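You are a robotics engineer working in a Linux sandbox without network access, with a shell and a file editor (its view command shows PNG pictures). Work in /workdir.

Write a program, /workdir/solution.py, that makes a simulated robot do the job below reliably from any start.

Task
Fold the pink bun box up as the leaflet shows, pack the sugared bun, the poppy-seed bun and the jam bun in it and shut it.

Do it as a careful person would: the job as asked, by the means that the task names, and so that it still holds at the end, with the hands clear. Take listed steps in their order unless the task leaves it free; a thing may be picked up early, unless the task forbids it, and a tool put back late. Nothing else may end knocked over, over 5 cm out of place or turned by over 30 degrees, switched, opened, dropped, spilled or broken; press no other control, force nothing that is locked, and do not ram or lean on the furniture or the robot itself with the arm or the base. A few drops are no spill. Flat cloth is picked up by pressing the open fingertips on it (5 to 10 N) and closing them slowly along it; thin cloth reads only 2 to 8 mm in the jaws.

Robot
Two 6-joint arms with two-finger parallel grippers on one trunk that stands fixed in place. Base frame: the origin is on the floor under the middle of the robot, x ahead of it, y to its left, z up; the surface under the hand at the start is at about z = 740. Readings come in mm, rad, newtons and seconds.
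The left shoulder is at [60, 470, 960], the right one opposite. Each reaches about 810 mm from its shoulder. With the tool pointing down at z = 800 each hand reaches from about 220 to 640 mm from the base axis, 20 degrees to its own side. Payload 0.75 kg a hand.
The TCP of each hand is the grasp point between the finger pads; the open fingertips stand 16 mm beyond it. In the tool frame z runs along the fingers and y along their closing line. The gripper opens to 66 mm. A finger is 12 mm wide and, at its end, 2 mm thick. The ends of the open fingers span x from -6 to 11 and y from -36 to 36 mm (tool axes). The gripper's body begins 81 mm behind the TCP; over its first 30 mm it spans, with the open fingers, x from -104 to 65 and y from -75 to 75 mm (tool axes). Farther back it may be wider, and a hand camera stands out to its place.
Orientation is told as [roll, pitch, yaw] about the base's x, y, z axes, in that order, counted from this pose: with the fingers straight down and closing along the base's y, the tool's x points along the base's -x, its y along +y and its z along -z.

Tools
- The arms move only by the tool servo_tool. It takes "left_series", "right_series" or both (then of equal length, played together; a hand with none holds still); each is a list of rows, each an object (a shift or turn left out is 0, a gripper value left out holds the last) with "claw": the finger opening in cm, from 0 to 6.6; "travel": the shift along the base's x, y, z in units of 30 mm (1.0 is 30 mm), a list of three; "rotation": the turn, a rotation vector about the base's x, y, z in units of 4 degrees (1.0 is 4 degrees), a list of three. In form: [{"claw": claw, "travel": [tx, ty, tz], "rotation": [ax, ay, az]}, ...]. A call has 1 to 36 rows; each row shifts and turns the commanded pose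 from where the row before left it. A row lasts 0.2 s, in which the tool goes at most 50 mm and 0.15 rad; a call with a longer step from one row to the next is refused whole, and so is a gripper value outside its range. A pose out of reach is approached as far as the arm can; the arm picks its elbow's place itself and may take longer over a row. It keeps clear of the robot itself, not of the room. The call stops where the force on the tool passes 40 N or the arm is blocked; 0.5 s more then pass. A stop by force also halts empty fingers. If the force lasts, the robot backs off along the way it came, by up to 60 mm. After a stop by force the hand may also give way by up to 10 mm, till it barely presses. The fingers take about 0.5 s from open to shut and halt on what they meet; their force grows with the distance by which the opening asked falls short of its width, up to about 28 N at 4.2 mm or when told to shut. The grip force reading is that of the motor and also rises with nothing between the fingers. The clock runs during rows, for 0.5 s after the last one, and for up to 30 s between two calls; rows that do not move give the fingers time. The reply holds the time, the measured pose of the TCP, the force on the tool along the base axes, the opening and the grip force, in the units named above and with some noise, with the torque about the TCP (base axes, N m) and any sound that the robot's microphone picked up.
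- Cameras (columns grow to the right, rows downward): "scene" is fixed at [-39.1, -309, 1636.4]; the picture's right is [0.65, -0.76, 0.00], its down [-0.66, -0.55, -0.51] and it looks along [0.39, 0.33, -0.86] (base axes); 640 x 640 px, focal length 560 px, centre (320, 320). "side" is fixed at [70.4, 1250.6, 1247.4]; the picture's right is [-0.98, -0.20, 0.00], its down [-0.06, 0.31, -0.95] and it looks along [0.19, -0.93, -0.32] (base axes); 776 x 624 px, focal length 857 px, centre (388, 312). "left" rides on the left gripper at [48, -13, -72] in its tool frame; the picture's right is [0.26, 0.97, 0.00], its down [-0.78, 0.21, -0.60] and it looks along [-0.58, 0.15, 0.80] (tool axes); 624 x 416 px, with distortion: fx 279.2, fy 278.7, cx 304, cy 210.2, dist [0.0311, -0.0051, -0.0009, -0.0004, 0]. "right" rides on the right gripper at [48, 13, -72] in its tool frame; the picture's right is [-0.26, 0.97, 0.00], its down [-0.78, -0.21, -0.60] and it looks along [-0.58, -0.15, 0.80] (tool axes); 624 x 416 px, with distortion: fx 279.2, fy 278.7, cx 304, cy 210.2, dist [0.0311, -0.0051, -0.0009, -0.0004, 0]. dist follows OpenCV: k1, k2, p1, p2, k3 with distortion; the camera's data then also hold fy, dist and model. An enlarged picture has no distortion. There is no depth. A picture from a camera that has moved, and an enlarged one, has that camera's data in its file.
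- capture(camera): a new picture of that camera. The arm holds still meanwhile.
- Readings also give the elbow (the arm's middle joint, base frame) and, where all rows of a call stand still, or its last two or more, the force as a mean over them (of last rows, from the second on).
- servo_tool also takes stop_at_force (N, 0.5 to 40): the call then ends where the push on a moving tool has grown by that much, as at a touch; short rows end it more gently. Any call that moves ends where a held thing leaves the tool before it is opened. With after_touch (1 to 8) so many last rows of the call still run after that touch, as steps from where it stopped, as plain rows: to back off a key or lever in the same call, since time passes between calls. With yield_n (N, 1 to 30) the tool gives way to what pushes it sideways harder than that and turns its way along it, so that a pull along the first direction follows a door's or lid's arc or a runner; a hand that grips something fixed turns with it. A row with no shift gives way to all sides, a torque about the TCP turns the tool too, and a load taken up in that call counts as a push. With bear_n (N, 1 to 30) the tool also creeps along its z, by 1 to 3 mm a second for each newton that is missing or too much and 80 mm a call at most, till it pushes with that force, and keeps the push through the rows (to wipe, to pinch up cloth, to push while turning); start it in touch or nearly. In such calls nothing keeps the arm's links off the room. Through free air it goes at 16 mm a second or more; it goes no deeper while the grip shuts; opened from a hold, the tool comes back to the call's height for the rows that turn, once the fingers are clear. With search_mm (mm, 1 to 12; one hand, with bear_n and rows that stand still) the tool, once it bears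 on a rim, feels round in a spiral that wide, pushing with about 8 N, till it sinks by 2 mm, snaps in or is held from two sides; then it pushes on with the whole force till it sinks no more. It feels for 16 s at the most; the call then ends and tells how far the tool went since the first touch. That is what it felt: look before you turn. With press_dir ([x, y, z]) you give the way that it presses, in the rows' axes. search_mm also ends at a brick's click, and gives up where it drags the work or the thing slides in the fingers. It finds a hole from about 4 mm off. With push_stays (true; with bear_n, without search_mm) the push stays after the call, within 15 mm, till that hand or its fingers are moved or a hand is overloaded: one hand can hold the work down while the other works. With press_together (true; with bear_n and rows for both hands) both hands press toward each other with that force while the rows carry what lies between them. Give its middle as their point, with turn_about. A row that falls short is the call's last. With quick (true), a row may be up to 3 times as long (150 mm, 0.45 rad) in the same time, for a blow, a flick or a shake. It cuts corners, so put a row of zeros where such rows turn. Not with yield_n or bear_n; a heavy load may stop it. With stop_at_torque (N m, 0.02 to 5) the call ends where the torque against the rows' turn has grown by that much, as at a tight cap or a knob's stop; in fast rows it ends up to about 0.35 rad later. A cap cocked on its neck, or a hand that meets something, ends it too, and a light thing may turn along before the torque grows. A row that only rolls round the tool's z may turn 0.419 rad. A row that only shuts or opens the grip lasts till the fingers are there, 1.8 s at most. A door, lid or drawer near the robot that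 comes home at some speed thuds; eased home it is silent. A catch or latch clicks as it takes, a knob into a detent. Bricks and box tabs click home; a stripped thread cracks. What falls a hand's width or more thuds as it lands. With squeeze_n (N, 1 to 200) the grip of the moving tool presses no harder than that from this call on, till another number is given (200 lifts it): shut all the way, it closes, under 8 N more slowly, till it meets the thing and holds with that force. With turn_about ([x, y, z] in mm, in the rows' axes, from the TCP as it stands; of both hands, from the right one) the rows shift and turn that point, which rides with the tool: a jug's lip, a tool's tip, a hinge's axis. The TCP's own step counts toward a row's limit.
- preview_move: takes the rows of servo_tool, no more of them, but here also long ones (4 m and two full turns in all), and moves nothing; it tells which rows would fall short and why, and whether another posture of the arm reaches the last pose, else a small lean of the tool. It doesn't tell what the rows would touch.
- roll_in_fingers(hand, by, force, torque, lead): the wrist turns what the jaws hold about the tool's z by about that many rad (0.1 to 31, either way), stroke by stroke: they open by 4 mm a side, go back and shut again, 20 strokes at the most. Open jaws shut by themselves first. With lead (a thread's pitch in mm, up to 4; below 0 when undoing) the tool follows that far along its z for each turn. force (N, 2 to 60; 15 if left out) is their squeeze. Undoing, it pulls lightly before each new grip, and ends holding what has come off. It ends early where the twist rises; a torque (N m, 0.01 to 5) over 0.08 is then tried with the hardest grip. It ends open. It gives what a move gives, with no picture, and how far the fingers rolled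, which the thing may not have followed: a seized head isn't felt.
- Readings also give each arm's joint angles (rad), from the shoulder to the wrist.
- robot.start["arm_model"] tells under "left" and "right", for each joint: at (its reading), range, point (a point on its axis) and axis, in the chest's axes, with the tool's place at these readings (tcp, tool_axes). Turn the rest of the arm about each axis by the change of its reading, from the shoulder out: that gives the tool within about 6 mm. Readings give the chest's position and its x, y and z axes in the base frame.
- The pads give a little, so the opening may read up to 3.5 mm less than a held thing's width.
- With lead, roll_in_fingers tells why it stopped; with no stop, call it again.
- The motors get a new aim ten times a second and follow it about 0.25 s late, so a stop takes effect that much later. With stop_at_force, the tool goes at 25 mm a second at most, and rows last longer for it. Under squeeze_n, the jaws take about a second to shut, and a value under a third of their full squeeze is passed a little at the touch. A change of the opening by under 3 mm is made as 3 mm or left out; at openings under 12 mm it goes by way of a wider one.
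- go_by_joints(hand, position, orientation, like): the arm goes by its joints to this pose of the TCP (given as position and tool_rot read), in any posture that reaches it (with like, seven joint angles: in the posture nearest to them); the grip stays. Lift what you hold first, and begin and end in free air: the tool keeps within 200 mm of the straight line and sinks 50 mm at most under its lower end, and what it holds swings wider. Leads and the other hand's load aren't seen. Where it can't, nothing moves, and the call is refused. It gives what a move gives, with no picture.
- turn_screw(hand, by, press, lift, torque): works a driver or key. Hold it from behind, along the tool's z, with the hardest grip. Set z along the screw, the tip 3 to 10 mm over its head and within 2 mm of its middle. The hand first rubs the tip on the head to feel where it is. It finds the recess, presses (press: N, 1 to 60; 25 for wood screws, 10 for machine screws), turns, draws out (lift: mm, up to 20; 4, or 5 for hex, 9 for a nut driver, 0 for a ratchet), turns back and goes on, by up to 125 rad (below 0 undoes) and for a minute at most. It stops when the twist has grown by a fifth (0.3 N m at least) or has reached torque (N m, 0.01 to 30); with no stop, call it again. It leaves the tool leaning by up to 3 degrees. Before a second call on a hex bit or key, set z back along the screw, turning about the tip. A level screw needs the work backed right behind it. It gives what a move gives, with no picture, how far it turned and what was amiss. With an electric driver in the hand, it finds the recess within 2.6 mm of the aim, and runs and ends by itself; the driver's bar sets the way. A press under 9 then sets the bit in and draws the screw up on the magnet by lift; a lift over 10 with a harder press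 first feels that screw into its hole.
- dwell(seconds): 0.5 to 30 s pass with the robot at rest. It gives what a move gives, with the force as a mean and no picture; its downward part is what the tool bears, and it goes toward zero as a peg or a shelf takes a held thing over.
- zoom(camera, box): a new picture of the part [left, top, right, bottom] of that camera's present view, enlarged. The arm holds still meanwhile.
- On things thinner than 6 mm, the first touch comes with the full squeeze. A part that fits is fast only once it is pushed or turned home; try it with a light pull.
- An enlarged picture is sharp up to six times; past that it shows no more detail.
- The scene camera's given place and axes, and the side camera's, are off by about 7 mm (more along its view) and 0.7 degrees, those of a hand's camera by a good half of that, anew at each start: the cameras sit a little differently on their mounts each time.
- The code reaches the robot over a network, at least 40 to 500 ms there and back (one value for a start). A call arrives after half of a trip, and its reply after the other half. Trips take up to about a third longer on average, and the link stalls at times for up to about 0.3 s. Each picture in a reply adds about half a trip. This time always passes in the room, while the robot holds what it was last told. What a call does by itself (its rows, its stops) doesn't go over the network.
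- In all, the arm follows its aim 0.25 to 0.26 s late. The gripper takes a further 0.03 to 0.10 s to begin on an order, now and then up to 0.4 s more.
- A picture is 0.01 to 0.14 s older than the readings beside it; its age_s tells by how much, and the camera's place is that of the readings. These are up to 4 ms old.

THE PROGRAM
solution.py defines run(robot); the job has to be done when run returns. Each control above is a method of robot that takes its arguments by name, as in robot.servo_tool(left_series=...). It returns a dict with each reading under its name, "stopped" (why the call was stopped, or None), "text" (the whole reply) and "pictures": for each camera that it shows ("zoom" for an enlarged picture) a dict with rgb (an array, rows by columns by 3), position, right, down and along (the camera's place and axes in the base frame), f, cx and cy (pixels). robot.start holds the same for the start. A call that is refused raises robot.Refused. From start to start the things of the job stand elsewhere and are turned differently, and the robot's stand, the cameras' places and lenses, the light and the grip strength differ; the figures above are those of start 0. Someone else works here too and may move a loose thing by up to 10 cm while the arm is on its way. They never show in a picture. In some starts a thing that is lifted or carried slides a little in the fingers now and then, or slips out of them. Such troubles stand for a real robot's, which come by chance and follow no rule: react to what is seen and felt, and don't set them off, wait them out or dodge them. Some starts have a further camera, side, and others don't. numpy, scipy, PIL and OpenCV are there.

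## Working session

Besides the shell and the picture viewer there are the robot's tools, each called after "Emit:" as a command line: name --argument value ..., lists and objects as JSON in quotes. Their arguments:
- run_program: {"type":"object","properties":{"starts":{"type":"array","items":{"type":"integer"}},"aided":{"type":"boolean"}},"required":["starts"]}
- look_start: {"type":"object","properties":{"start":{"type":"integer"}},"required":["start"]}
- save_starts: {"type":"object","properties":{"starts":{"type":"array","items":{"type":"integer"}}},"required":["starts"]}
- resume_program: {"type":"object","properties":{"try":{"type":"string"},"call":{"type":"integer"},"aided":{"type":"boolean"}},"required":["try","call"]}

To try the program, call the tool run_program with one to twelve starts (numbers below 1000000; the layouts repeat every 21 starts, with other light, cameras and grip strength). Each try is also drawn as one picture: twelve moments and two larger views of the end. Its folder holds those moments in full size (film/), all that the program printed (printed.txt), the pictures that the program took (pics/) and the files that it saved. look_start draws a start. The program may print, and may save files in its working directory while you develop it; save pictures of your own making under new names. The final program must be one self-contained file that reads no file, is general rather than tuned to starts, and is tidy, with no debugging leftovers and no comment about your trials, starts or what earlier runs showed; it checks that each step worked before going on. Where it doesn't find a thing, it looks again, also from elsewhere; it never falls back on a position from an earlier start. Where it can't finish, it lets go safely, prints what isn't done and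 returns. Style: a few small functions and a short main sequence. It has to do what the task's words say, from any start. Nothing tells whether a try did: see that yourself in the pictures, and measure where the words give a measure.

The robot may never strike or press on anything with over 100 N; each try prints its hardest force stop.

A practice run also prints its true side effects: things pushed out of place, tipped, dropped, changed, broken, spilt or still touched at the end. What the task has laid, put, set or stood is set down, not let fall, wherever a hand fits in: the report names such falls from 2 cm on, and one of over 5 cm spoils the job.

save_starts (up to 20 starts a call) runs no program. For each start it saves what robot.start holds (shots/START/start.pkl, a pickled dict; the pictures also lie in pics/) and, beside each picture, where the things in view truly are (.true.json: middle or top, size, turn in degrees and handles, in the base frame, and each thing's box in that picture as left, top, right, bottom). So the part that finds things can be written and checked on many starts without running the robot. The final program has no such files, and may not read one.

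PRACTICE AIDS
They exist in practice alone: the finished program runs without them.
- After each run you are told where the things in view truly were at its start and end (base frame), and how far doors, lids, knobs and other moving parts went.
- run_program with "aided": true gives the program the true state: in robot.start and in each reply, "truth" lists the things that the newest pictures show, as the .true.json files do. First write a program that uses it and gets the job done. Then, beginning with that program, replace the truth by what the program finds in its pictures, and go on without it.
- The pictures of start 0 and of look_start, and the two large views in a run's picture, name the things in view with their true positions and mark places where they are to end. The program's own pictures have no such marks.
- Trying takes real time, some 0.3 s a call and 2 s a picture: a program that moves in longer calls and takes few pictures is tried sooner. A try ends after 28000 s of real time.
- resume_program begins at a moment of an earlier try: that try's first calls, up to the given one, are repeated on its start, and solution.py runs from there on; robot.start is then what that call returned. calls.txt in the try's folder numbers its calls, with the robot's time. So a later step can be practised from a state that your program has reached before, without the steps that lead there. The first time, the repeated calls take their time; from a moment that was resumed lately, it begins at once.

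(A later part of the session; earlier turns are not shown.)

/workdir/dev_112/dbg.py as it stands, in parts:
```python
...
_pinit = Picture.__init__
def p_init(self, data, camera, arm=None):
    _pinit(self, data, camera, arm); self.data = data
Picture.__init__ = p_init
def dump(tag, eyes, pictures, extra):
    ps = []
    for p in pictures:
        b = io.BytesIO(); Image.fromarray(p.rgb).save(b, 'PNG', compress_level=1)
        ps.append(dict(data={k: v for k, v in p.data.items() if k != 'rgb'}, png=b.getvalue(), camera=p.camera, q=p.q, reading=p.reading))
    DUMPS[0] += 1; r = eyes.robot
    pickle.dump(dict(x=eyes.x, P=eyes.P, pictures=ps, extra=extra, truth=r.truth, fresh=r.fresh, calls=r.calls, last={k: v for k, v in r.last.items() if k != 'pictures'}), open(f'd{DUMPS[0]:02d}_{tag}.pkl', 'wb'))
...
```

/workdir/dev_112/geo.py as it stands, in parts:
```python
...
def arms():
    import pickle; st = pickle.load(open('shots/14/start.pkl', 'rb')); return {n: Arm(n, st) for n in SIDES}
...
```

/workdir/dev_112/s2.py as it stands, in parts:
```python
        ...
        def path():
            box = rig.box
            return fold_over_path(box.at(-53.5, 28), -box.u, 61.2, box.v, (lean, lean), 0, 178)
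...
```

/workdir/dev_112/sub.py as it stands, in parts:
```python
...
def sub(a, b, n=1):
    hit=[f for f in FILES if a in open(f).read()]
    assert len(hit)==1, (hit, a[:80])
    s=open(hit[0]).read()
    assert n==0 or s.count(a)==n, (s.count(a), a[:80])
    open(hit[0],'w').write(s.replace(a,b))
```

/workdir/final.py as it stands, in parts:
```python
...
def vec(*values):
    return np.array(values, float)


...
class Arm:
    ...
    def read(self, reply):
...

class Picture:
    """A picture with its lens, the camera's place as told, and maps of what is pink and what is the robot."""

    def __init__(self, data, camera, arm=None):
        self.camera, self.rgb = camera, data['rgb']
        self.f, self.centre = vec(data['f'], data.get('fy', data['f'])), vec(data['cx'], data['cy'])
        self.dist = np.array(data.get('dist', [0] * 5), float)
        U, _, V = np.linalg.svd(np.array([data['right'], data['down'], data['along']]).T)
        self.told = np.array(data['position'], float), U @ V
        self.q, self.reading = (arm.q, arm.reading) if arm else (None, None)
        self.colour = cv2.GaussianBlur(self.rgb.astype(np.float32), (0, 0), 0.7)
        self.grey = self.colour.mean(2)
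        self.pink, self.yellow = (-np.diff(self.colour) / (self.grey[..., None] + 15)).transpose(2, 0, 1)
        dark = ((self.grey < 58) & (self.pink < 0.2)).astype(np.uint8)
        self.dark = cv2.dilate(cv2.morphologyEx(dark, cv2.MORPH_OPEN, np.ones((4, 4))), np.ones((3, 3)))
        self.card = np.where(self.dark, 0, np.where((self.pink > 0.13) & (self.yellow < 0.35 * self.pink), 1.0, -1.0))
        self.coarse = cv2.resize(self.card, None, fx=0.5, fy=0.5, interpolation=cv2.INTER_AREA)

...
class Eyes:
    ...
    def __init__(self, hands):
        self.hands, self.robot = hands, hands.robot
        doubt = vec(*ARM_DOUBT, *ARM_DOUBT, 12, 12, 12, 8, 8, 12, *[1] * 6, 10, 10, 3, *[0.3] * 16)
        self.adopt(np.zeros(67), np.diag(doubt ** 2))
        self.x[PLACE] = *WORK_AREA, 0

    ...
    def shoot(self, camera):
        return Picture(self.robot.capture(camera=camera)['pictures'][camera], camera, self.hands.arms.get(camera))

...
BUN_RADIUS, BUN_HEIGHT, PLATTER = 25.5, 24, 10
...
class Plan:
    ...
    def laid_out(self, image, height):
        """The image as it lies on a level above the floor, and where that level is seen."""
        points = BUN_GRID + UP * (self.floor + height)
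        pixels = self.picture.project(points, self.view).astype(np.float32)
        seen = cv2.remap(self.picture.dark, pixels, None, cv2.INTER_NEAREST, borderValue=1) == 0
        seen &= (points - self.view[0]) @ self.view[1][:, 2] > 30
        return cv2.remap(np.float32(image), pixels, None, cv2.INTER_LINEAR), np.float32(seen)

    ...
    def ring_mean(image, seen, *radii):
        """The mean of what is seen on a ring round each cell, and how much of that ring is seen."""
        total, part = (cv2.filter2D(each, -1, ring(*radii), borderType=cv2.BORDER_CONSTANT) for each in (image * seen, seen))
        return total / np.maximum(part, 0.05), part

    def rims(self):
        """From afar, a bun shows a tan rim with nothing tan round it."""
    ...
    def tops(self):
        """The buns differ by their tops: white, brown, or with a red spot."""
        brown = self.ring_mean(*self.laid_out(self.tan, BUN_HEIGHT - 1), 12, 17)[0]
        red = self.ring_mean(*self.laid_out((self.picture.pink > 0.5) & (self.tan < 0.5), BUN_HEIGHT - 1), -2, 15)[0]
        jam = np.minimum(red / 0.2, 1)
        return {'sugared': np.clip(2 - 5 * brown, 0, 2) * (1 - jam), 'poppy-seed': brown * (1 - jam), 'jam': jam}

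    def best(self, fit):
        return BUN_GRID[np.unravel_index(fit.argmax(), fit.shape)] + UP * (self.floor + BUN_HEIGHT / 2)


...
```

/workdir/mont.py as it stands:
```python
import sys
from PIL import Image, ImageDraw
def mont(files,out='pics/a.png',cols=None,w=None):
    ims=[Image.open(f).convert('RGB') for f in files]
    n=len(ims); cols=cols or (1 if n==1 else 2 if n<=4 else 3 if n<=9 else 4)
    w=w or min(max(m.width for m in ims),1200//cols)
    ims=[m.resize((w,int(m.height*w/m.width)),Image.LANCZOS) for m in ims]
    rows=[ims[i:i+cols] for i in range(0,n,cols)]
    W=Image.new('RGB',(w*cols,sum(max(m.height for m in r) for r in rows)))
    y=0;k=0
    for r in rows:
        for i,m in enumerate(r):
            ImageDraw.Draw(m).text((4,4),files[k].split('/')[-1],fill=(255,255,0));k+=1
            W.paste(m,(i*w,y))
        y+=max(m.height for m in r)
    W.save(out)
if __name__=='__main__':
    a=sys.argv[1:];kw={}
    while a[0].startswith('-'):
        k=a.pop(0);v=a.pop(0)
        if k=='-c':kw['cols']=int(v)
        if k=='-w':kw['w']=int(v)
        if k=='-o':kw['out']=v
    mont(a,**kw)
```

View /workdir/pics/b.png

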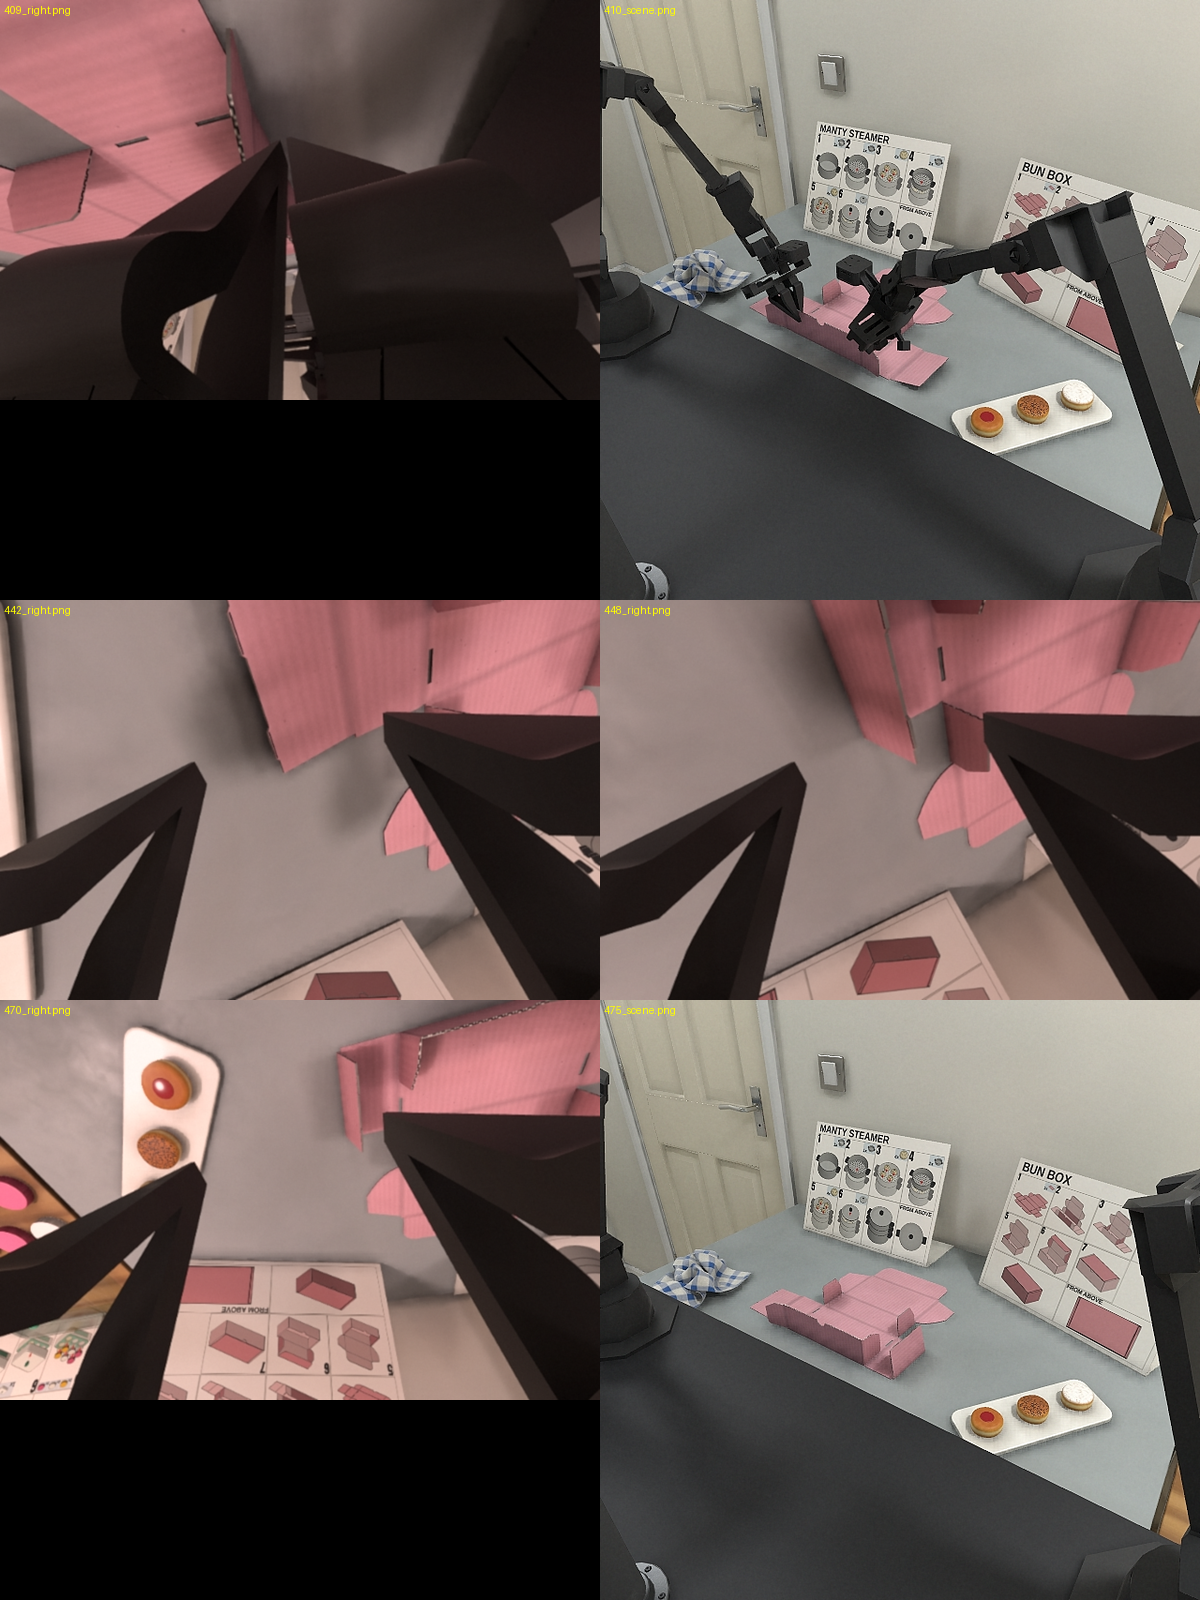

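View /workdir/pics/a.png

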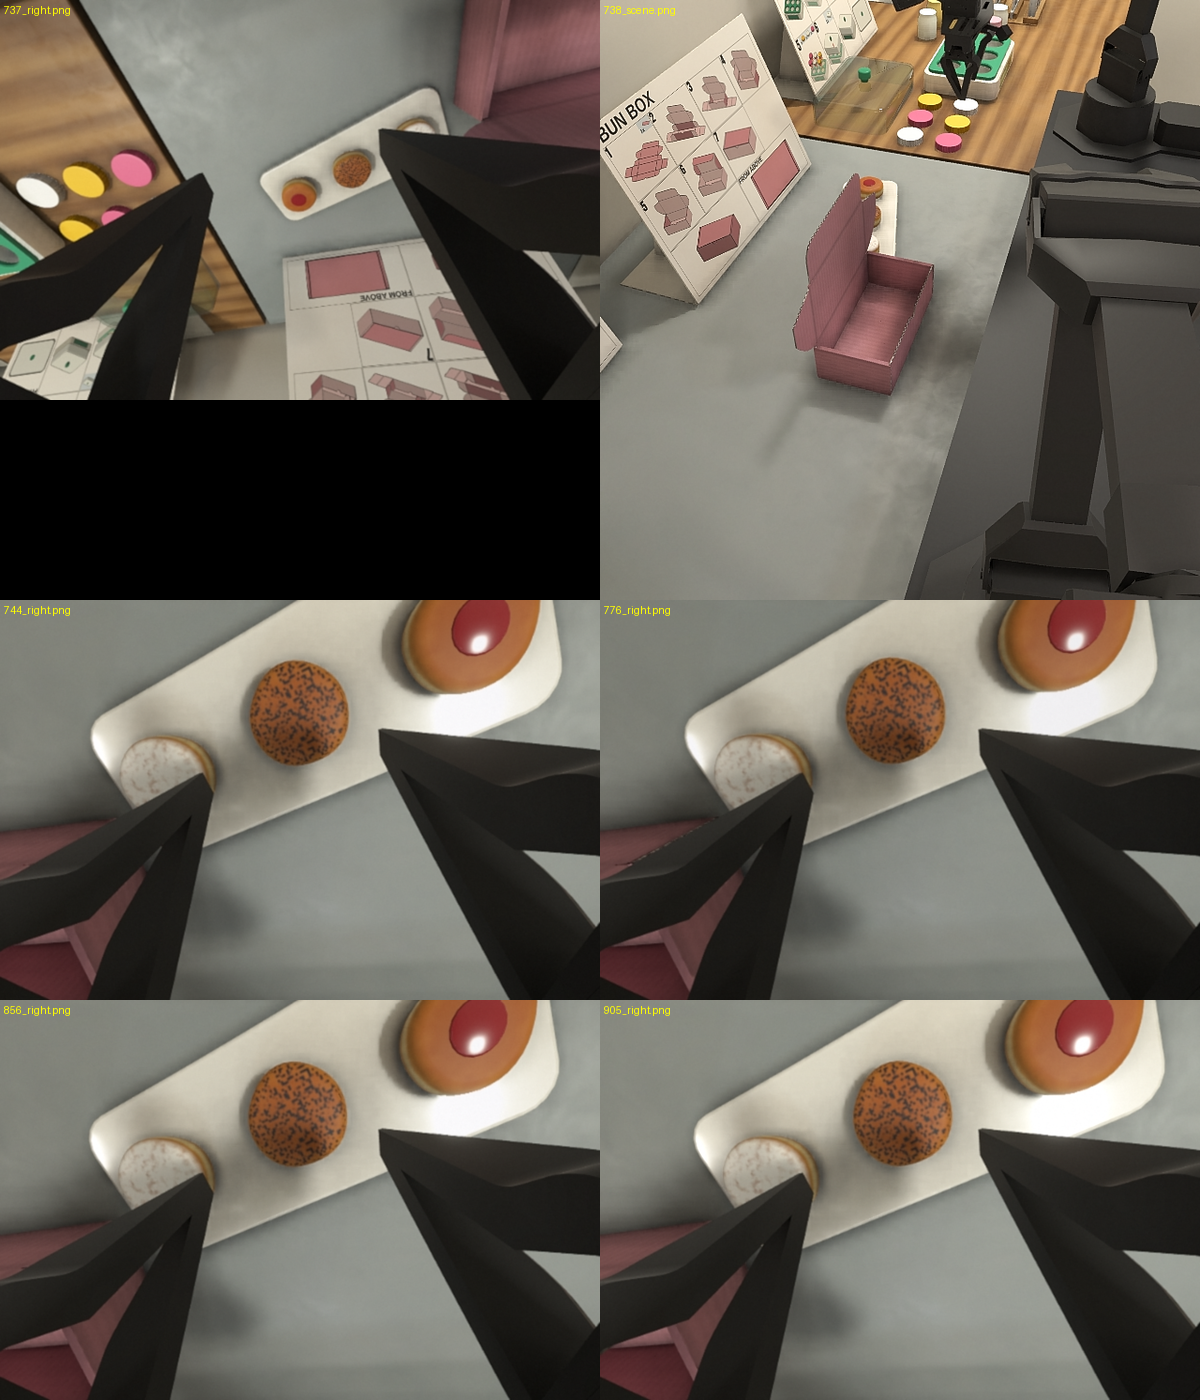

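```bash
cd /workdir; ls shots | wc -l; cat dev/sv.py dev/rep.py dev/hue.py; cat > dev/cast.py <<'E'
import glob,sys,numpy as np,cv2,pickle
from PIL import Image
from multiprocessing import Pool
def one(f):
    c=cv2.GaussianBlur(np.array(Image.open(f).convert('RGB')).astype(np.float32),(0,0),0.7)[::2,::2]
    g=c.mean(2); p,y=(-np.diff(c)/(g[...,None]+15)).transpose(2,0,1)
    m=(g>70)&(g<235)&(abs(p)<0.2)&(abs(y)<0.2)
    k=(g>58)&(p>0.2)&(y<0.35*p)
    return f,np.median(p[m]) if m.any() else np.nan,np.median(y[m]) if m.any() else np.nan,m.mean(),np.median(g[m]) if m.any() else 0,np.median(p[k]) if k.any() else 0,np.median(y[k]) if k.any() else 0
if __name__=='__main__':
    fs=sorted(glob.glob('/workdir/shots/*/pics/*.png'))+sorted(glob.glob('/workdir/runs/1[01]*/pics/000_*.png'))
    fs=[f for f in fs if 'side' not in f]
    R=Pool(4).map(one,fs); pickle.dump(R,open('/tmp/cast.pkl','wb'))
    for cam in ('left','right','scene'):
        A=np.array([r[1:] for r in R if cam in r[0]]); print(cam,len(A))
        for i,n in enumerate(('pink','yellow','share','grey','cardpink','cardyellow')): print('  ',n,np.nanpercentile(A[:,i],[0,1,5,25,50,75,95,99,100]).round(3))
    for r in sorted(R,key=lambda r:-r[1])[:14]+sorted(R,key=lambda r:r[1])[:6]: print(r[0][9:],np.round(r[1:],3))
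E
nproc; python3 dev/cast.py
```

```text
64
exec(open('/workdir/dev/rep.py').read())
import json, os, time
S0 = pickle.load(open('/workdir/shots/219/start.pkl', 'rb'))
def mount(name):
    a = Arm(name, S0); c = S0['pictures'][name]; C = np.array([c['right'], c['down'], c['along']]).T
    return a.reading[1].T @ (np.array(c['position']) - a.reading[0]), a.reading[1].T @ C
MOUNT = {n: mount(n) for n in SIDES}
TRUE = {}
for d in glob.glob('/workdir/shots/*'):
    f = d + '/pics/000_scene.true.json'
    if os.path.exists(f):
        T = json.load(open(f)); T = T if isinstance(T, list) else T.get('things', T)
        for t in T:
            if t['name'] == 'pink bun box': TRUE[int(d.split('/')[-1]) % 21] = vec(*t['centre'][:2], t['yaw'] + 90)
def cases():
    out = {}
    for d in sorted(glob.glob('/workdir/runs/*_start*'), key=lambda d: int(d.split('/')[-1].split('_')[0])):
        if all(os.path.exists(f'{d}/pics/{n}.png') for n in ('006_left', '007_right', '008_scene')): out[int(d.split('start')[-1])] = d
    return out
def survey_pics(d):
    hands = Hands(NS(start=S0)); E = Eyes(hands); pics = []
    for n in ('006_left', '007_right', '008_scene'):
        data = json.load(open(f'{d}/pics/{n}.json')); data['rgb'] = np.array(Image.open(f'{d}/pics/{n}.png').convert('RGB')); cam = n[4:]; arm = None
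        if cam in SIDES:
            C = np.array([data['right'], data['down'], data['along']]).T; U, _, V = np.linalg.svd(C @ MOUNT[cam][1].T); R = U @ V
            p = np.array(data['position']) - R @ MOUNT[cam][0]
            arm = NS(q=hands.arms[cam].inverse(p, R, RELAXED), reading=(p, R))
        pics.append(Picture(data, cam, arm))
    ok = [E.find_fingers(p, 66) for p in pics[:2]]
    return E, pics, ok
def cover(E, pics, place):
    b = Box(place, E.box.angles); P = b.points(EDGE_PANEL, EDGE_POINT)
    return [p.pink_area(P, E.view(p), vec(380, 150, TABLE)) for p in pics]
import pickle, io, glob, sys, numpy as np
from types import SimpleNamespace as NS
from PIL import Image
G = {}
exec(open('/workdir/final.py').read(), G); globals().update({k: v for k, v in G.items() if not k.startswith('__')})
np.set_printoptions(precision=0, suppress=True, linewidth=220)
def ab(k): return ''.join(w[0] for w in k.split()) if ' ' in k else k
def load(f):
    d = pickle.load(open(f, 'rb'))
    hands = Hands(NS(start=d['last'])); E = Eyes(hands); E.adopt(d['x'].copy(), d['P'].copy())
    pics = [Picture({**p['data'], 'rgb': np.array(Image.open(io.BytesIO(p['png'])))}, p['camera'], None if p['q'] is None else NS(q=p['q'], reading=p['reading'])) for p in d['pictures']]
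    T = d['truth']; place = vec(*T['box']['centre'][:2], T['box']['yaw'] + 90)
    angles = {k: T[k]['now'] for k in CREASES if k in T}
    return E, pics, d['extra'], place, angles, d
def errs(E, place, angles, lim=4):
    b = E.box
    return f"err{b.place - place} " + ' '.join(f"{ab(k)}{b.angles[k] - a:+.0f}" for k, a in angles.items() if abs(b.angles[k] - a) > lim)
def overlay(E, pic):
    im = pic.rgb.copy(); box = E.box; view = E.view(pic)
    for i, (_, _, _, o) in enumerate(PANELS.values()):
        P = box.points(np.full(len(o), i), np.c_[o, np.zeros(len(o))])
        if ((P - view[0]) @ view[1][:, 2]).min() > 20: cv2.polylines(im, [np.round(pic.project(P, view) * 8).astype(np.int32)], True, (0, 255, 255), 1, cv2.LINE_AA, 3)
    return im
def show(ims, out='/workdir/pics/a.png', cols=2, w=600):
    ims = [cv2.resize(m, (w, int(m.shape[0] * w / m.shape[1]))) for m in ims]
    rows = [ims[i:i + cols] for i in range(0, len(ims), cols)]
    W = np.zeros((sum(max(m.shape[0] for m in r) for r in rows), w * cols, 3), np.uint8); y = 0
    for r in rows:
        for i, m in enumerate(r): W[y:y + m.shape[0], i * w:(i + 1) * w] = m
        y += max(m.shape[0] for m in r)
    Image.fromarray(W).save(out)
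import glob, numpy as np, cv2
from PIL import Image
rows=[]
for d in sorted(glob.glob('runs/09[236]*')):
    out=[]
    for cam in ('left','right','scene'):
        fs=sorted(glob.glob(f'{d}/pics/*_{cam}.png'))[1:]
        r=[]
        for f in fs[1:40:6]:
            c=cv2.GaussianBlur(np.array(Image.open(f).convert('RGB')).astype(np.float32),(0,0),0.7); g=c.mean(2)
            m=((c[...,0]-c[...,1])/(g+15)>0.13)&(g>58)
            r.append(((c[...,1]-c[...,2])/np.maximum(c[...,0]-c[...,1],1))[m][::7])
        r=np.concatenate(r) if r else np.zeros(1)
        out.append(cam[0]+' '+' '.join(f'{v:5.2f}' for v in np.percentile(r,[5,50,90])))
    print(d[-8:],' | '.join(out))
2
left 181
   pink [-0.116 -0.082 -0.074 -0.055 -0.033 -0.017  0.017  0.036  0.047]
   yellow [-0.092 -0.07  -0.05  -0.012  0.011  0.032  0.059  0.074  0.081]
   share [0.359 0.393 0.409 0.45  0.478 0.497 0.568 0.672 0.717]
   grey [117.936 119.963 133.066 145.343 155.577 168.161 181.075 192.011 195.442]
   cardpink [0.204 0.207 0.216 0.242 0.262 0.284 0.308 0.34  0.356]
   cardyellow [-0.116 -0.11  -0.097 -0.063 -0.043 -0.027 -0.001  0.012  0.018]
right 181
   pink [-0.113 -0.093 -0.07  -0.046 -0.026 -0.009  0.028  0.075  0.127]
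   yellow [-0.122 -0.055 -0.035 -0.004  0.014  0.035  0.065  0.107  0.136]
   share [0.175 0.207 0.304 0.465 0.497 0.526 0.581 0.618 0.659]
   grey [ 95.474 129.672 138.602 150.102 165.287 173.703 189.567 200.338 204.764]
   cardpink [0.214 0.218 0.232 0.265 0.288 0.311 0.42  0.615 0.668]
   cardyellow [-0.186 -0.161 -0.095 -0.06  -0.041 -0.024  0.002  0.012  0.016]
scene 181
   pink [-0.13  -0.087 -0.066 -0.03  -0.009  0.014  0.055  0.07   0.082]
   yellow [-0.085 -0.061 -0.051 -0.004  0.017  0.044  0.077  0.088  0.093]
   share [0.449 0.473 0.52  0.57  0.618 0.658 0.715 0.771 0.822]
   grey [119.622 123.352 129.625 139.103 148.963 157.751 170.271 174.22  188.532]
   cardpink [0.208 0.214 0.221 0.253 0.275 0.294 0.337 0.364 0.414]
   cardyellow [-0.135 -0.112 -0.096 -0.062 -0.046 -0.026  0.004  0.014  0.017]
runs/114_start325/pics/000_right.png [1.27000e-01 4.60000e-02 4.52000e-01 1.66321e+02 4.64000e-01 5.00000e-03]
runs/109_start229/pics/000_right.png [ 1.02000e-01  1.05000e-01  2.38000e-01  1.71307e+02  2.85000e-01
 -8.30000e-02]
shots/18/pics/000_scene.png [8.20000e-02 8.40000e-02 6.61000e-01 1.37043e+02 3.80000e-01 1.70000e-02]
runs/102_start185/pics/000_scene.png [7.50000e-02 8.80000e-02 4.94000e-01 1.40898e+02 3.61000e-01 1.00000e-02]
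runs/112_start249/pics/000_scene.png [ 6.90000e-02  8.40000e-02  5.87000e-01  1.45624e+02  3.39000e-01
 -7.00000e-03]
shots/31/pics/000_right.png [6.90000e-02 8.00000e-02 4.50000e-01 1.42378e+02 3.85000e-01 1.60000e-02]
runs/102_start185/pics/000_right.png [6.40000e-02 6.20000e-02 4.90000e-01 1.50332e+02 3.97000e-01 1.30000e-02]
shots/211/pics/000_scene.png [ 6.20000e-02  7.50000e-02  6.06000e-01  1.31013e+02  3.53000e-01
 -0.00000e+00]
runs/107_start211/pics/000_scene.png [ 6.20000e-02  7.50000e-02  6.06000e-01  1.31013e+02  3.53000e-01
 -0.00000e+00]
runs/112_start211/pics/000_scene.png [ 6.20000e-02  7.50000e-02  6.06000e-01  1.31013e+02  3.53000e-01
 -0.00000e+00]
shots/13/pics/000_scene.png [ 5.90000e-02  8.00000e-02  6.64000e-01  1.43349e+02  3.47000e-01
 -0.00000e+00]
runs/110_start241/pics/000_scene.png [5.90000e-02 7.20000e-02 5.24000e-01 1.53642e+02 3.32000e-01 1.00000e-03]
shots/19/pics/000_scene.png [5.70000e-02 9.30000e-02 5.82000e-01 1.42376e+02 3.35000e-01 1.30000e-02]
runs/110_start225/pics/000_scene.png [ 5.50000e-02  3.70000e-02  5.63000e-01  1.44937e+02  3.32000e-01
 -3.50000e-02]
shots/8/pics/000_scene.png [-1.30000e-01 -8.50000e-02  8.22000e-01  1.56151e+02  4.14000e-01
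 -1.35000e-01]
shots/47/pics/000_left.png [-1.16000e-01 -9.20000e-02  7.17000e-01  1.28262e+02  2.18000e-01
 -9.70000e-02]
runs/113_start257/pics/000_right.png [-1.1300e-01 -1.2200e-01  6.5900e-01  1.6664e+02  2.2800e-01 -1.3300e-01]
shots/8/pics/000_right.png [-1.00000e-01 -3.50000e-02  5.76000e-01  1.71779e+02  2.15000e-01
 -7.70000e-02]
runs/107_start222/pics/000_scene.png [-9.10000e-02 -6.00000e-02  7.32000e-01  1.39492e+02  2.30000e-01
 -8.60000e-02]
runs/106_start316/pics/000_right.png [-9.10000e-02 -1.60000e-02  4.77000e-01  1.83474e+02  2.22000e-01
 -6.40000e-02]
```

```bash
cd /workdir; python3 - <<'E'
import sys; sys.path.insert(0,'dev')
from cast import *
np.set_printoptions(linewidth=250,suppress=True)
for run,cam in (('114_start325','right'),('114_start325','left'),('109_start229','right'),('113_start257','right'),('114_start321','right'),('102_start185','right'),('102_start185','scene')):
    R=[one(f) for f in sorted(glob.glob(f'runs/{run}/pics/*_{cam}.png'))][:26]
    print(run,cam); 
    for i,n in ((1,'pink'),(2,'yel '),(4,'grey'),(5,'card')): print('  ',n,' '.join(f'{r[i]*(100 if i!=4 else 1):4.0f}' for r in R))
E
python3 mont.py -c 3 runs/114_start325/pics/000_right.png runs/109_start229/pics/000_right.png runs/113_start257/pics/000_right.png shots/8/pics/000_scene.png shots/18/pics/000_scene.png shots/47/pics/000_left.png
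```

```text
114_start325 right
   pink   13   13   13   12   15   12   12   13   12   15   12   13   12   12   16   16   13   13   13   16   12   12   13   12   12   13
   yel     5    4    4    3    5    4    3    4    4    4    4    4    4    4    6    6    4    4    4    5    3    3    3    4    3    3
   grey  166  164  132  125  131  128  143  167  141  131  127  129  130  131  138  141  124  137   98  123  145  136  152  137  127  142
   card   46   45   44   44   45   44   44   45   45   45   45   45   45   45   45   45   45   44   45   45   47   47   46   46   47   45
114_start325 left
   pink   -1   -1   -0   -1   -0   -1   -2    1   -1    1   -1   -1   -1   -1   -1   -1   -1   -1   -1   -2   -2   -2   -2   -2   -1   -2
   yel     2    2    2    1    2    2    1    2    2    2    2    2    2    1    2    2    2    2    2    2    2    1    1    1    1    1
   grey  157  157  171  160  151  128  157  153  159  145  155  146  146  162  151  150  151  151  154  126  132  161  152  117  141  143
   card   30   29   29   29   30   30   29   29   30   29   30   29   30   30   30   30   29   30   30   30   30   29   29   30   30   30
109_start229 right
   pink   10   -6   -2   -5   -3   -5   -3   -6   -6   -2   -1   -2   -1   -1   -5   -5   -0   -1   -6   -6   -6   -6   -6   -4   -4   -4
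   yel    11   -3   -1   -2   -2   -2   -2   -2   -2   -1    1    0    2    2   -2   -3    1    1   -3   -3   -3   -3   -2   -3   -3   -3
   grey  171  173  156  168  164  146  159  156  143  153  140  145  147  160  151  152  140  155  172  147  149  139  150  146  152  153
   card   28   24   24   25   24   24   24   24   24   25   24   24   24   25   25   25   25   25   26   26   27   28   29   27   28   28
113_start257 right
   pink  -11  -12    1   13   14   14   -9  -11   14   14   14   14   14   14   14   14    4  -10   13   -9  -15  -13  -12  -13  -14
   yel   -12  -12  -15  -16  -16  -16  -14  -12  -16  -16  -16  -16  -16  -16  -16  -16  -14  -12  -16  -13  -13  -13  -13  -13  -12
   grey  167  166  173  161  165  167  168  152  165  165  180  173  168  180  176  179  156  165  137  159  141  147  144  150  139
   card   23   23   23    0   36    0   23   23    0   22    0    0    0    0    0   27   23   23   20   24   23   22   21   21   21
114_start321 right
   pink   -2   -2   -2   -3   -2   -2   -3   -2    2    2    2    1    2    2    2    2    2   -2   -2    1    2   -3   -2   -2   -2   -2
   yel    -0   -0   -0   -1   -1   -1   -1   -1    0    1    2    0    1    0    1    2    2   -0   -0    1    2   -1   -1   -1   -1   -1
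   grey  178  183  155  149  158  167  177  199  162  142  172  142  154  156  147  170  165  167  164  133  146  164  159  157  169  148
   card   31   28   28   28   28   28   28   28   28   29   35   29   29   29   29   29   29   29   29   29   29   30   31   31   32   32
102_start185 right
   pink    6    6   10    6    7    6    9    6    7    6    7    7   10   11    8   10    7    7    7    7    8    6    6    6    6    7
   yel     6    6    8    6    7    6    7    6    7    7    7    7    8    8    6    8    6    6    7    7    7    5    5    5    6    6
   grey  150  155  124  113  121  125  126  149  131  121  110  114  129  128   92  119  137  137  126  128  105  121  136  125  119  136
   card   40   40   38   38   39   39   38   40   40   39   39   39   40   39   39   40   42   41   42   43   43   43   43   43   42   44
102_start185 scene
   pink    7    8    7    7    7    7    8    8    7    7    7    7    7    7    7    7    7    7    7    7    7    7
   yel     9    9    8    8    9    8    9    9    8    8    9    9    9    9    9    8    8    9    9    9    9    8
   grey  141  139  138  139  140  139  139  139  141  141  137  140  139  140  140  139  140  136  139  138  139  140
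   card   36   35   36   36   38   36   37   38   39   40   40   40   40   40   40   40   41   40   40   40   39   39
```

View /workdir/pics/a.png

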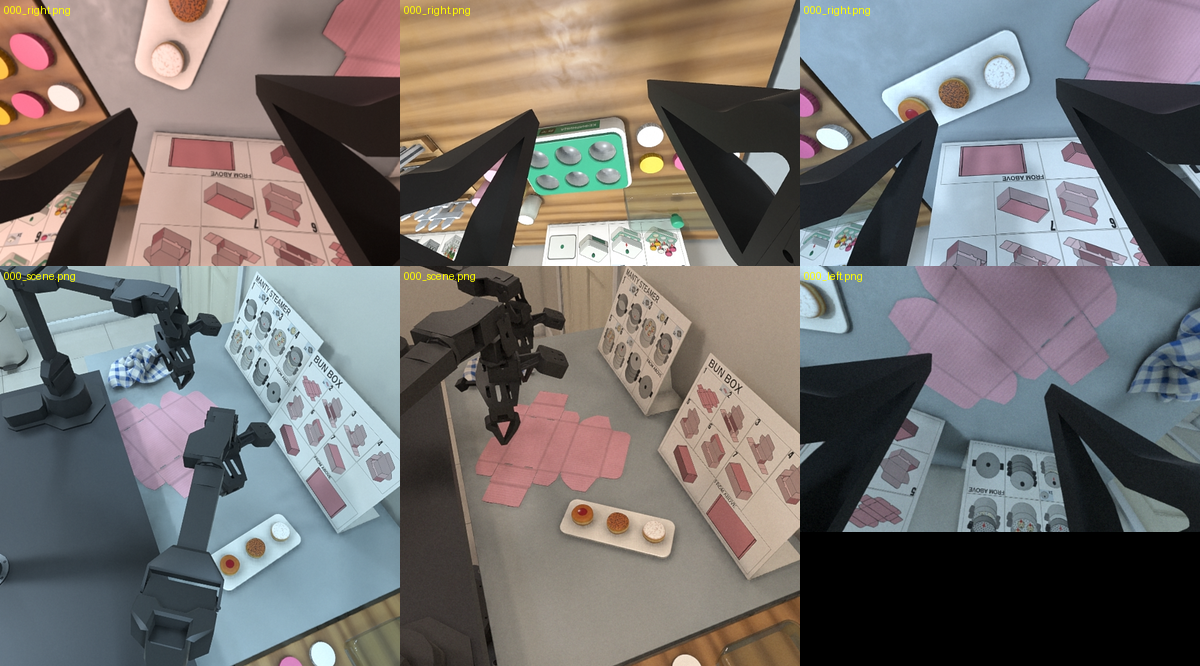

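```bash
cd /workdir; cat > dev/cast2.py <<'E'
import glob,sys,numpy as np,cv2,pickle,os
from PIL import Image
from multiprocessing import Pool
def load(f): return np.array(Image.open(f).convert('RGB'))
def table(rgb):
    colours = cv2.resize(rgb, None, fx=0.25, fy=0.25, interpolation=cv2.INTER_AREA).reshape(-1, 3) + 1.0
    colours = colours[(colours.mean(1) > 75) & (colours.max(1) < 245)]
    tints = colours / colours.mean(1, keepdims=True)
    order = np.argsort(tints[:, 0] - tints[:, 1])
    return np.median(tints[order[len(order) // 20:len(order) // 3]], 0)
def stats(rgb,gain):
    c=cv2.GaussianBlur(np.minimum(rgb*gain,255*gain.min()).astype(np.float32),(0,0),0.7)[::3,::3]
    g=c.mean(2); p,y=(-np.diff(c)/(g[...,None]+15)).transpose(2,0,1)
    return g,p,y
def one(a):
    d,cam=a; fs=sorted(glob.glob(f'{d}/pics/*_{cam}.png'))
    if len(fs)<6: return None
    t=table(load(fs[1])); gain=np.array(REF)/t; out=[]
    for G in (np.ones(3),gain):
        S=[stats(load(f),gain) for f in fs[2:6]]; T=[stats(load(f),G) for f in fs[2:6]]
        g,p,y=(np.concatenate([s[i].ravel() for s in S]) for i in range(3)); P,Y=(np.concatenate([s[i].ravel() for s in T]) for i in (1,2))
        card=(g>70)&(p>0.13)&(y<0.35*p); rest=(g>70)&(abs(p)<0.13)&(abs(y)<0.15)
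        out+=[np.median(P[card]) if card.any() else 0,np.median(Y[card]) if card.any() else 0,np.median(P[rest]),np.median(Y[rest])]
    return d,cam,t,out
REF=(0.97,1.01,1.02)
if __name__=='__main__':
    D={}
    for d in sorted(glob.glob('/workdir/runs/*_start*')):
        if len(glob.glob(d+'/pics/*_scene.png'))>6: D[d.split('start')[1]]=d
    print(len(D))
    R=[r for r in Pool(2).map(one,[(d,c) for d in D.values() for c in ('left','right','scene')]) if r]; pickle.dump(R,open('/tmp/cast2.pkl','wb'))
    for cam in ('left','right','scene'):
        print(cam,'table tint',np.median([r[2] for r in R if r[1]==cam],0).round(3))
        A=np.array([r[3] for r in R if r[1]==cam])
        for i,n in enumerate(('card p','card y','rest p','rest y','CARD p','CARD y','REST p','REST y')): print('  ',n,np.percentile(A[:,i],[0,1,5,50,95,99,100]).round(3))
    for r in sorted(R,key=lambda r:r[3][4])[:6]+sorted(R,key=lambda r:-r[3][4])[:4]: print(r[0][14:],r[1],r[2].round(2),np.round(r[3],2))
E
time python3 dev/cast2.py
```

```text
166
left table tint [0.968 1.018 1.013]
   card p [0.183 0.189 0.208 0.26  0.306 0.333 0.338]
   card y [-0.119 -0.115 -0.092 -0.043 -0.005  0.008  0.016]
   rest p [-0.104 -0.097 -0.087 -0.04   0.001  0.019  0.025]
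   rest y [-0.071 -0.067 -0.041  0.01   0.054  0.067  0.072]
   CARD p [0.21  0.223 0.253 0.273 0.281 0.284 0.302]
   CARD y [-0.067 -0.066 -0.061 -0.056 -0.052 -0.051 -0.048]
   REST p [-0.039 -0.037 -0.035 -0.031 -0.025 -0.022 -0.017]
   REST y [-0.014 -0.01  -0.009 -0.005  0.001  0.003  0.004]
right table tint [0.97  1.019 1.011]
   card p [0.14  0.185 0.214 0.266 0.322 0.388 0.443]
   card y [-0.165 -0.113 -0.097 -0.043  0.001  0.008  0.032]
   rest p [-0.149 -0.113 -0.082 -0.038  0.01   0.069  0.122]
   rest y [-0.116 -0.063 -0.044  0.013  0.063  0.073  0.102]
   CARD p [0.203 0.244 0.258 0.274 0.283 0.288 0.289]
   CARD y [-0.067 -0.066 -0.062 -0.057 -0.051 -0.042 -0.04 ]
   REST p [-0.039 -0.039 -0.036 -0.03  -0.017 -0.002  0.009]
   REST y [-0.012 -0.01  -0.009 -0.002  0.006  0.015  0.024]
scene table tint [0.973 1.017 1.012]
   card p [0.122 0.183 0.217 0.274 0.336 0.355 0.359]
   card y [-0.122 -0.113 -0.099 -0.038  0.008  0.014  0.018]
   rest p [-0.132 -0.089 -0.067 -0.006  0.05   0.065  0.074]
   rest y [-0.084 -0.073 -0.046  0.024  0.078  0.09   0.092]
   CARD p [0.243 0.252 0.266 0.278 0.298 0.316 0.332]
   CARD y [-0.093 -0.083 -0.061 -0.054 -0.035 -0.03  -0.024]
   REST p [-0.029 -0.029 -0.024 -0.     0.011  0.014  0.02 ]
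   REST y [-0.013 -0.009 -0.007  0.008  0.028  0.029  0.03 ]
114_start330 right [0.92 1.01 1.07] [ 0.22 -0.1  -0.06 -0.06  0.2  -0.06 -0.02 -0.01]
109_start227 left [0.96 1.01 1.04] [ 0.22 -0.07 -0.03 -0.02  0.21 -0.06 -0.02 -0.  ]
113_start261 left [1.   1.02 0.98] [ 0.23 -0.01 -0.01  0.04  0.21 -0.06 -0.03 -0.  ]
109_start236 left [1.01 1.02 0.97] [ 0.27 -0.01  0.01  0.05  0.23 -0.06 -0.02  0.  ]
093_start139 left [0.95 1.01 1.04] [ 0.22 -0.07 -0.06 -0.02  0.24 -0.06 -0.03 -0.01]
103_start197 right [0.95 1.02 1.03] [ 0.23 -0.06 -0.02 -0.01  0.24 -0.06 -0.   -0.  ]
107_start218 scene [0.98 1.03 0.99] [ 0.33  0.01 -0.01  0.05  0.33 -0.02  0.    0.01]
112_start246 scene [1.   1.01 0.99] [ 0.35 -0.01  0.03  0.05  0.32 -0.03  0.    0.02]
107_start221 scene [0.99 1.02 0.98] [ 0.33 -0.01  0.01  0.05  0.31 -0.05  0.    0.01]
100_start172 scene [0.98 1.02 1.  ] [ 0.3  -0.01 -0.    0.06  0.31 -0.04  0.01  0.03]
real	1m17.810s
user	2m15.994s
sys	0m8.524s
```

```bash
cd /workdir; python3 - <<'E'
exec(open('/workdir/dev/sub.py').read())
sub('''class Picture:
    """A picture with its lens, the camera's place as told, and maps of what is pink and what is the robot."""

    def __init__(self, data, camera, arm=None):
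''','''TABLE_TINT = vec(0.97, 1.018, 1.012)


def white_balance(rgb):
    """Gains that take a camera's colour cast off, from a wide view in which the table is the least pink thing."""
    colours = cv2.resize(rgb, None, fx=0.25, fy=0.25, interpolation=cv2.INTER_AREA).reshape(-1, 3)
    colours = colours[(colours.mean(1) > 75) & (colours.max(1) < 245)]
    if len(colours) < 300:
        return np.ones(3)
    tints = colours / colours.mean(1, keepdims=True)
    order = np.argsort(tints[:, 0] - tints[:, 1])
    return TABLE_TINT / np.median(tints[order[len(order) // 20:len(order) // 3]], 0)


class Picture:
    """A picture with its lens, the camera's place as told, and maps of what is pink and what is the robot."""

    def __init__(self, data, camera, gains, arm=None):
''')
sub('''        self.colour = cv2.GaussianBlur(self.rgb.astype(np.float32), (0, 0), 0.7)''','''        self.colour = cv2.GaussianBlur(np.float32(np.minimum(data['rgb'] * gains, 255 * gains.min())), (0, 0), 0.7)''')
sub('''        self.camera, self.rgb = camera, data['rgb']
''','''        self.camera = camera
''')
sub('''        self.hands, self.robot = hands, hands.robot
        doubt''','''        self.hands, self.robot, self.gains = hands, hands.robot, {}
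        doubt''')
sub('''        return Picture(self.robot.capture(camera=camera)['pictures'][camera], camera, self.hands.arms.get(camera))''','''        data = self.robot.capture(camera=camera)['pictures'][camera]
        if camera not in self.gains:
            self.gains[camera] = white_balance(data['rgb'])
        return Picture(data, camera, self.gains[camera], self.hands.arms.get(camera))''')
sub('''        jam = np.minimum(red / 0.2, 1)
        return {'sugared': np.clip(2 - 5 * brown, 0, 2) * (1 - jam),''','''        coloured = self.ring_mean(*self.laid_out(np.maximum(self.tan, self.picture.card), BUN_HEIGHT - 1), 12, 17)[0]
        jam = np.minimum(red / 0.2, 1)
        return {'sugared': np.clip(2 - 5 * coloured, 0, 2) * (1 - jam),''')
E
grep -n "\.rgb" dev/core.py dev/eye.py dev/bun.py dev/rig.py dev/ops.py dev/lid.py dev/main.py
python3 - <<'E'
s=open('/workdir/dev/dbg.py').read()
s=s.replace('''def p_init(self, data, camera, arm=None):
    _pinit(self, data, camera, arm); self.data = data''','''def p_init(self, data, camera, gains, arm=None):
    _pinit(self, data, camera, gains, arm); self.data = data; self.rgb = data['rgb']; self.gains = gains''').replace("camera=p.camera, q=p.q,","camera=p.camera, gains=p.gains, q=p.q,")
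open('/workdir/dev/dbg.py','w').write(s)
s=open('/workdir/dev/rep.py').read().replace("p['camera'], None if","p['camera'], p.get('gains', np.ones(3)), None if")
open('/workdir/dev/rep.py','w').write(s)
E
./mk.sh ''; cp final_114.py solution.py
cat > dev/buntest.py <<'E'
import glob,json,os,sys,pickle,numpy as np,cv2
from PIL import Image
from multiprocessing import Pool
cv2.setNumThreads(1)
N={}; exec(open('/workdir/final.py').read(),N); O={}; exec(open('/workdir/final_114.py').read(),O)
TRUE={}
for d in glob.glob('/workdir/shots/*'):
    for f in glob.glob(d+'/pics/*.true.json'):
        T=json.load(open(f)); T=T if isinstance(T,list) else T.get('things',T)
        for t in T:
            if t['name'].endswith(' bun'): TRUE.setdefault(int(d.split('/')[-1])%21,{})[t['name'][:-4]]=np.array(t['centre'])
def data(f):
    D=json.load(open(f[:-4]+'.json')); D['rgb']=np.array(Image.open(f).convert('RGB')); return D
def one(d):
    start=int(d.split('start')[1]); out=[]
    for cam in ('right','scene'):
        fs=sorted(glob.glob(f'{d}/pics/*_{cam}.png'))
        if len(fs)<6: continue
        g=N['white_balance'](data(fs[1])['rgb']); pick=[]
        for f in fs[1:]:
            J=json.load(open(f[:-4]+'.json'))
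            if cam=='right' and not (J['position'][2]>1040 and J['position'][1]<-150): continue
            pick.append(f)
        if cam=='scene': pick=pick[:1]+pick[-10:-2:2]
        for f in pick[:6]:
            D=data(f); res=[]
            for M,pic in ((O,O['Picture'](D,cam)),(N,N['Picture'](D,cam,g))):
                plan=M['Plan'](pic,pic.told,750.); rims=plan.rims(); r={}
                for k,top in plan.tops().items():
                    fit=rims*top; b=plan.best(fit); near=np.linalg.norm(M['BUN_GRID'][...,:2]-TRUE[start%21][k][:2],axis=2)<45
                    r[k]=(float(fit.max()),b,float(fit[near].max()))
                res.append(r)
            out.append((f,start,cam,res))
    return out
if __name__=='__main__':
    D={}
    for d in sorted(glob.glob('/workdir/runs/*_start*')):
        if len(glob.glob(d+'/pics/*_scene.png'))>12 and '112_' not in d and '113_' not in d or d.endswith('257'): D[d.split('start')[1]]=d
    ds=list(D.values())[-int(sys.argv[1]):]; print(len(D),len(ds))
    R=sum(Pool(2).map(one,ds),[]); pickle.dump((R,TRUE),open('/tmp/bun.pkl','wb'))
E
time python3 dev/buntest.py 130
```

```text
136 130
real	4m30.080s
user	8m11.344s
sys	0m14.937s
```

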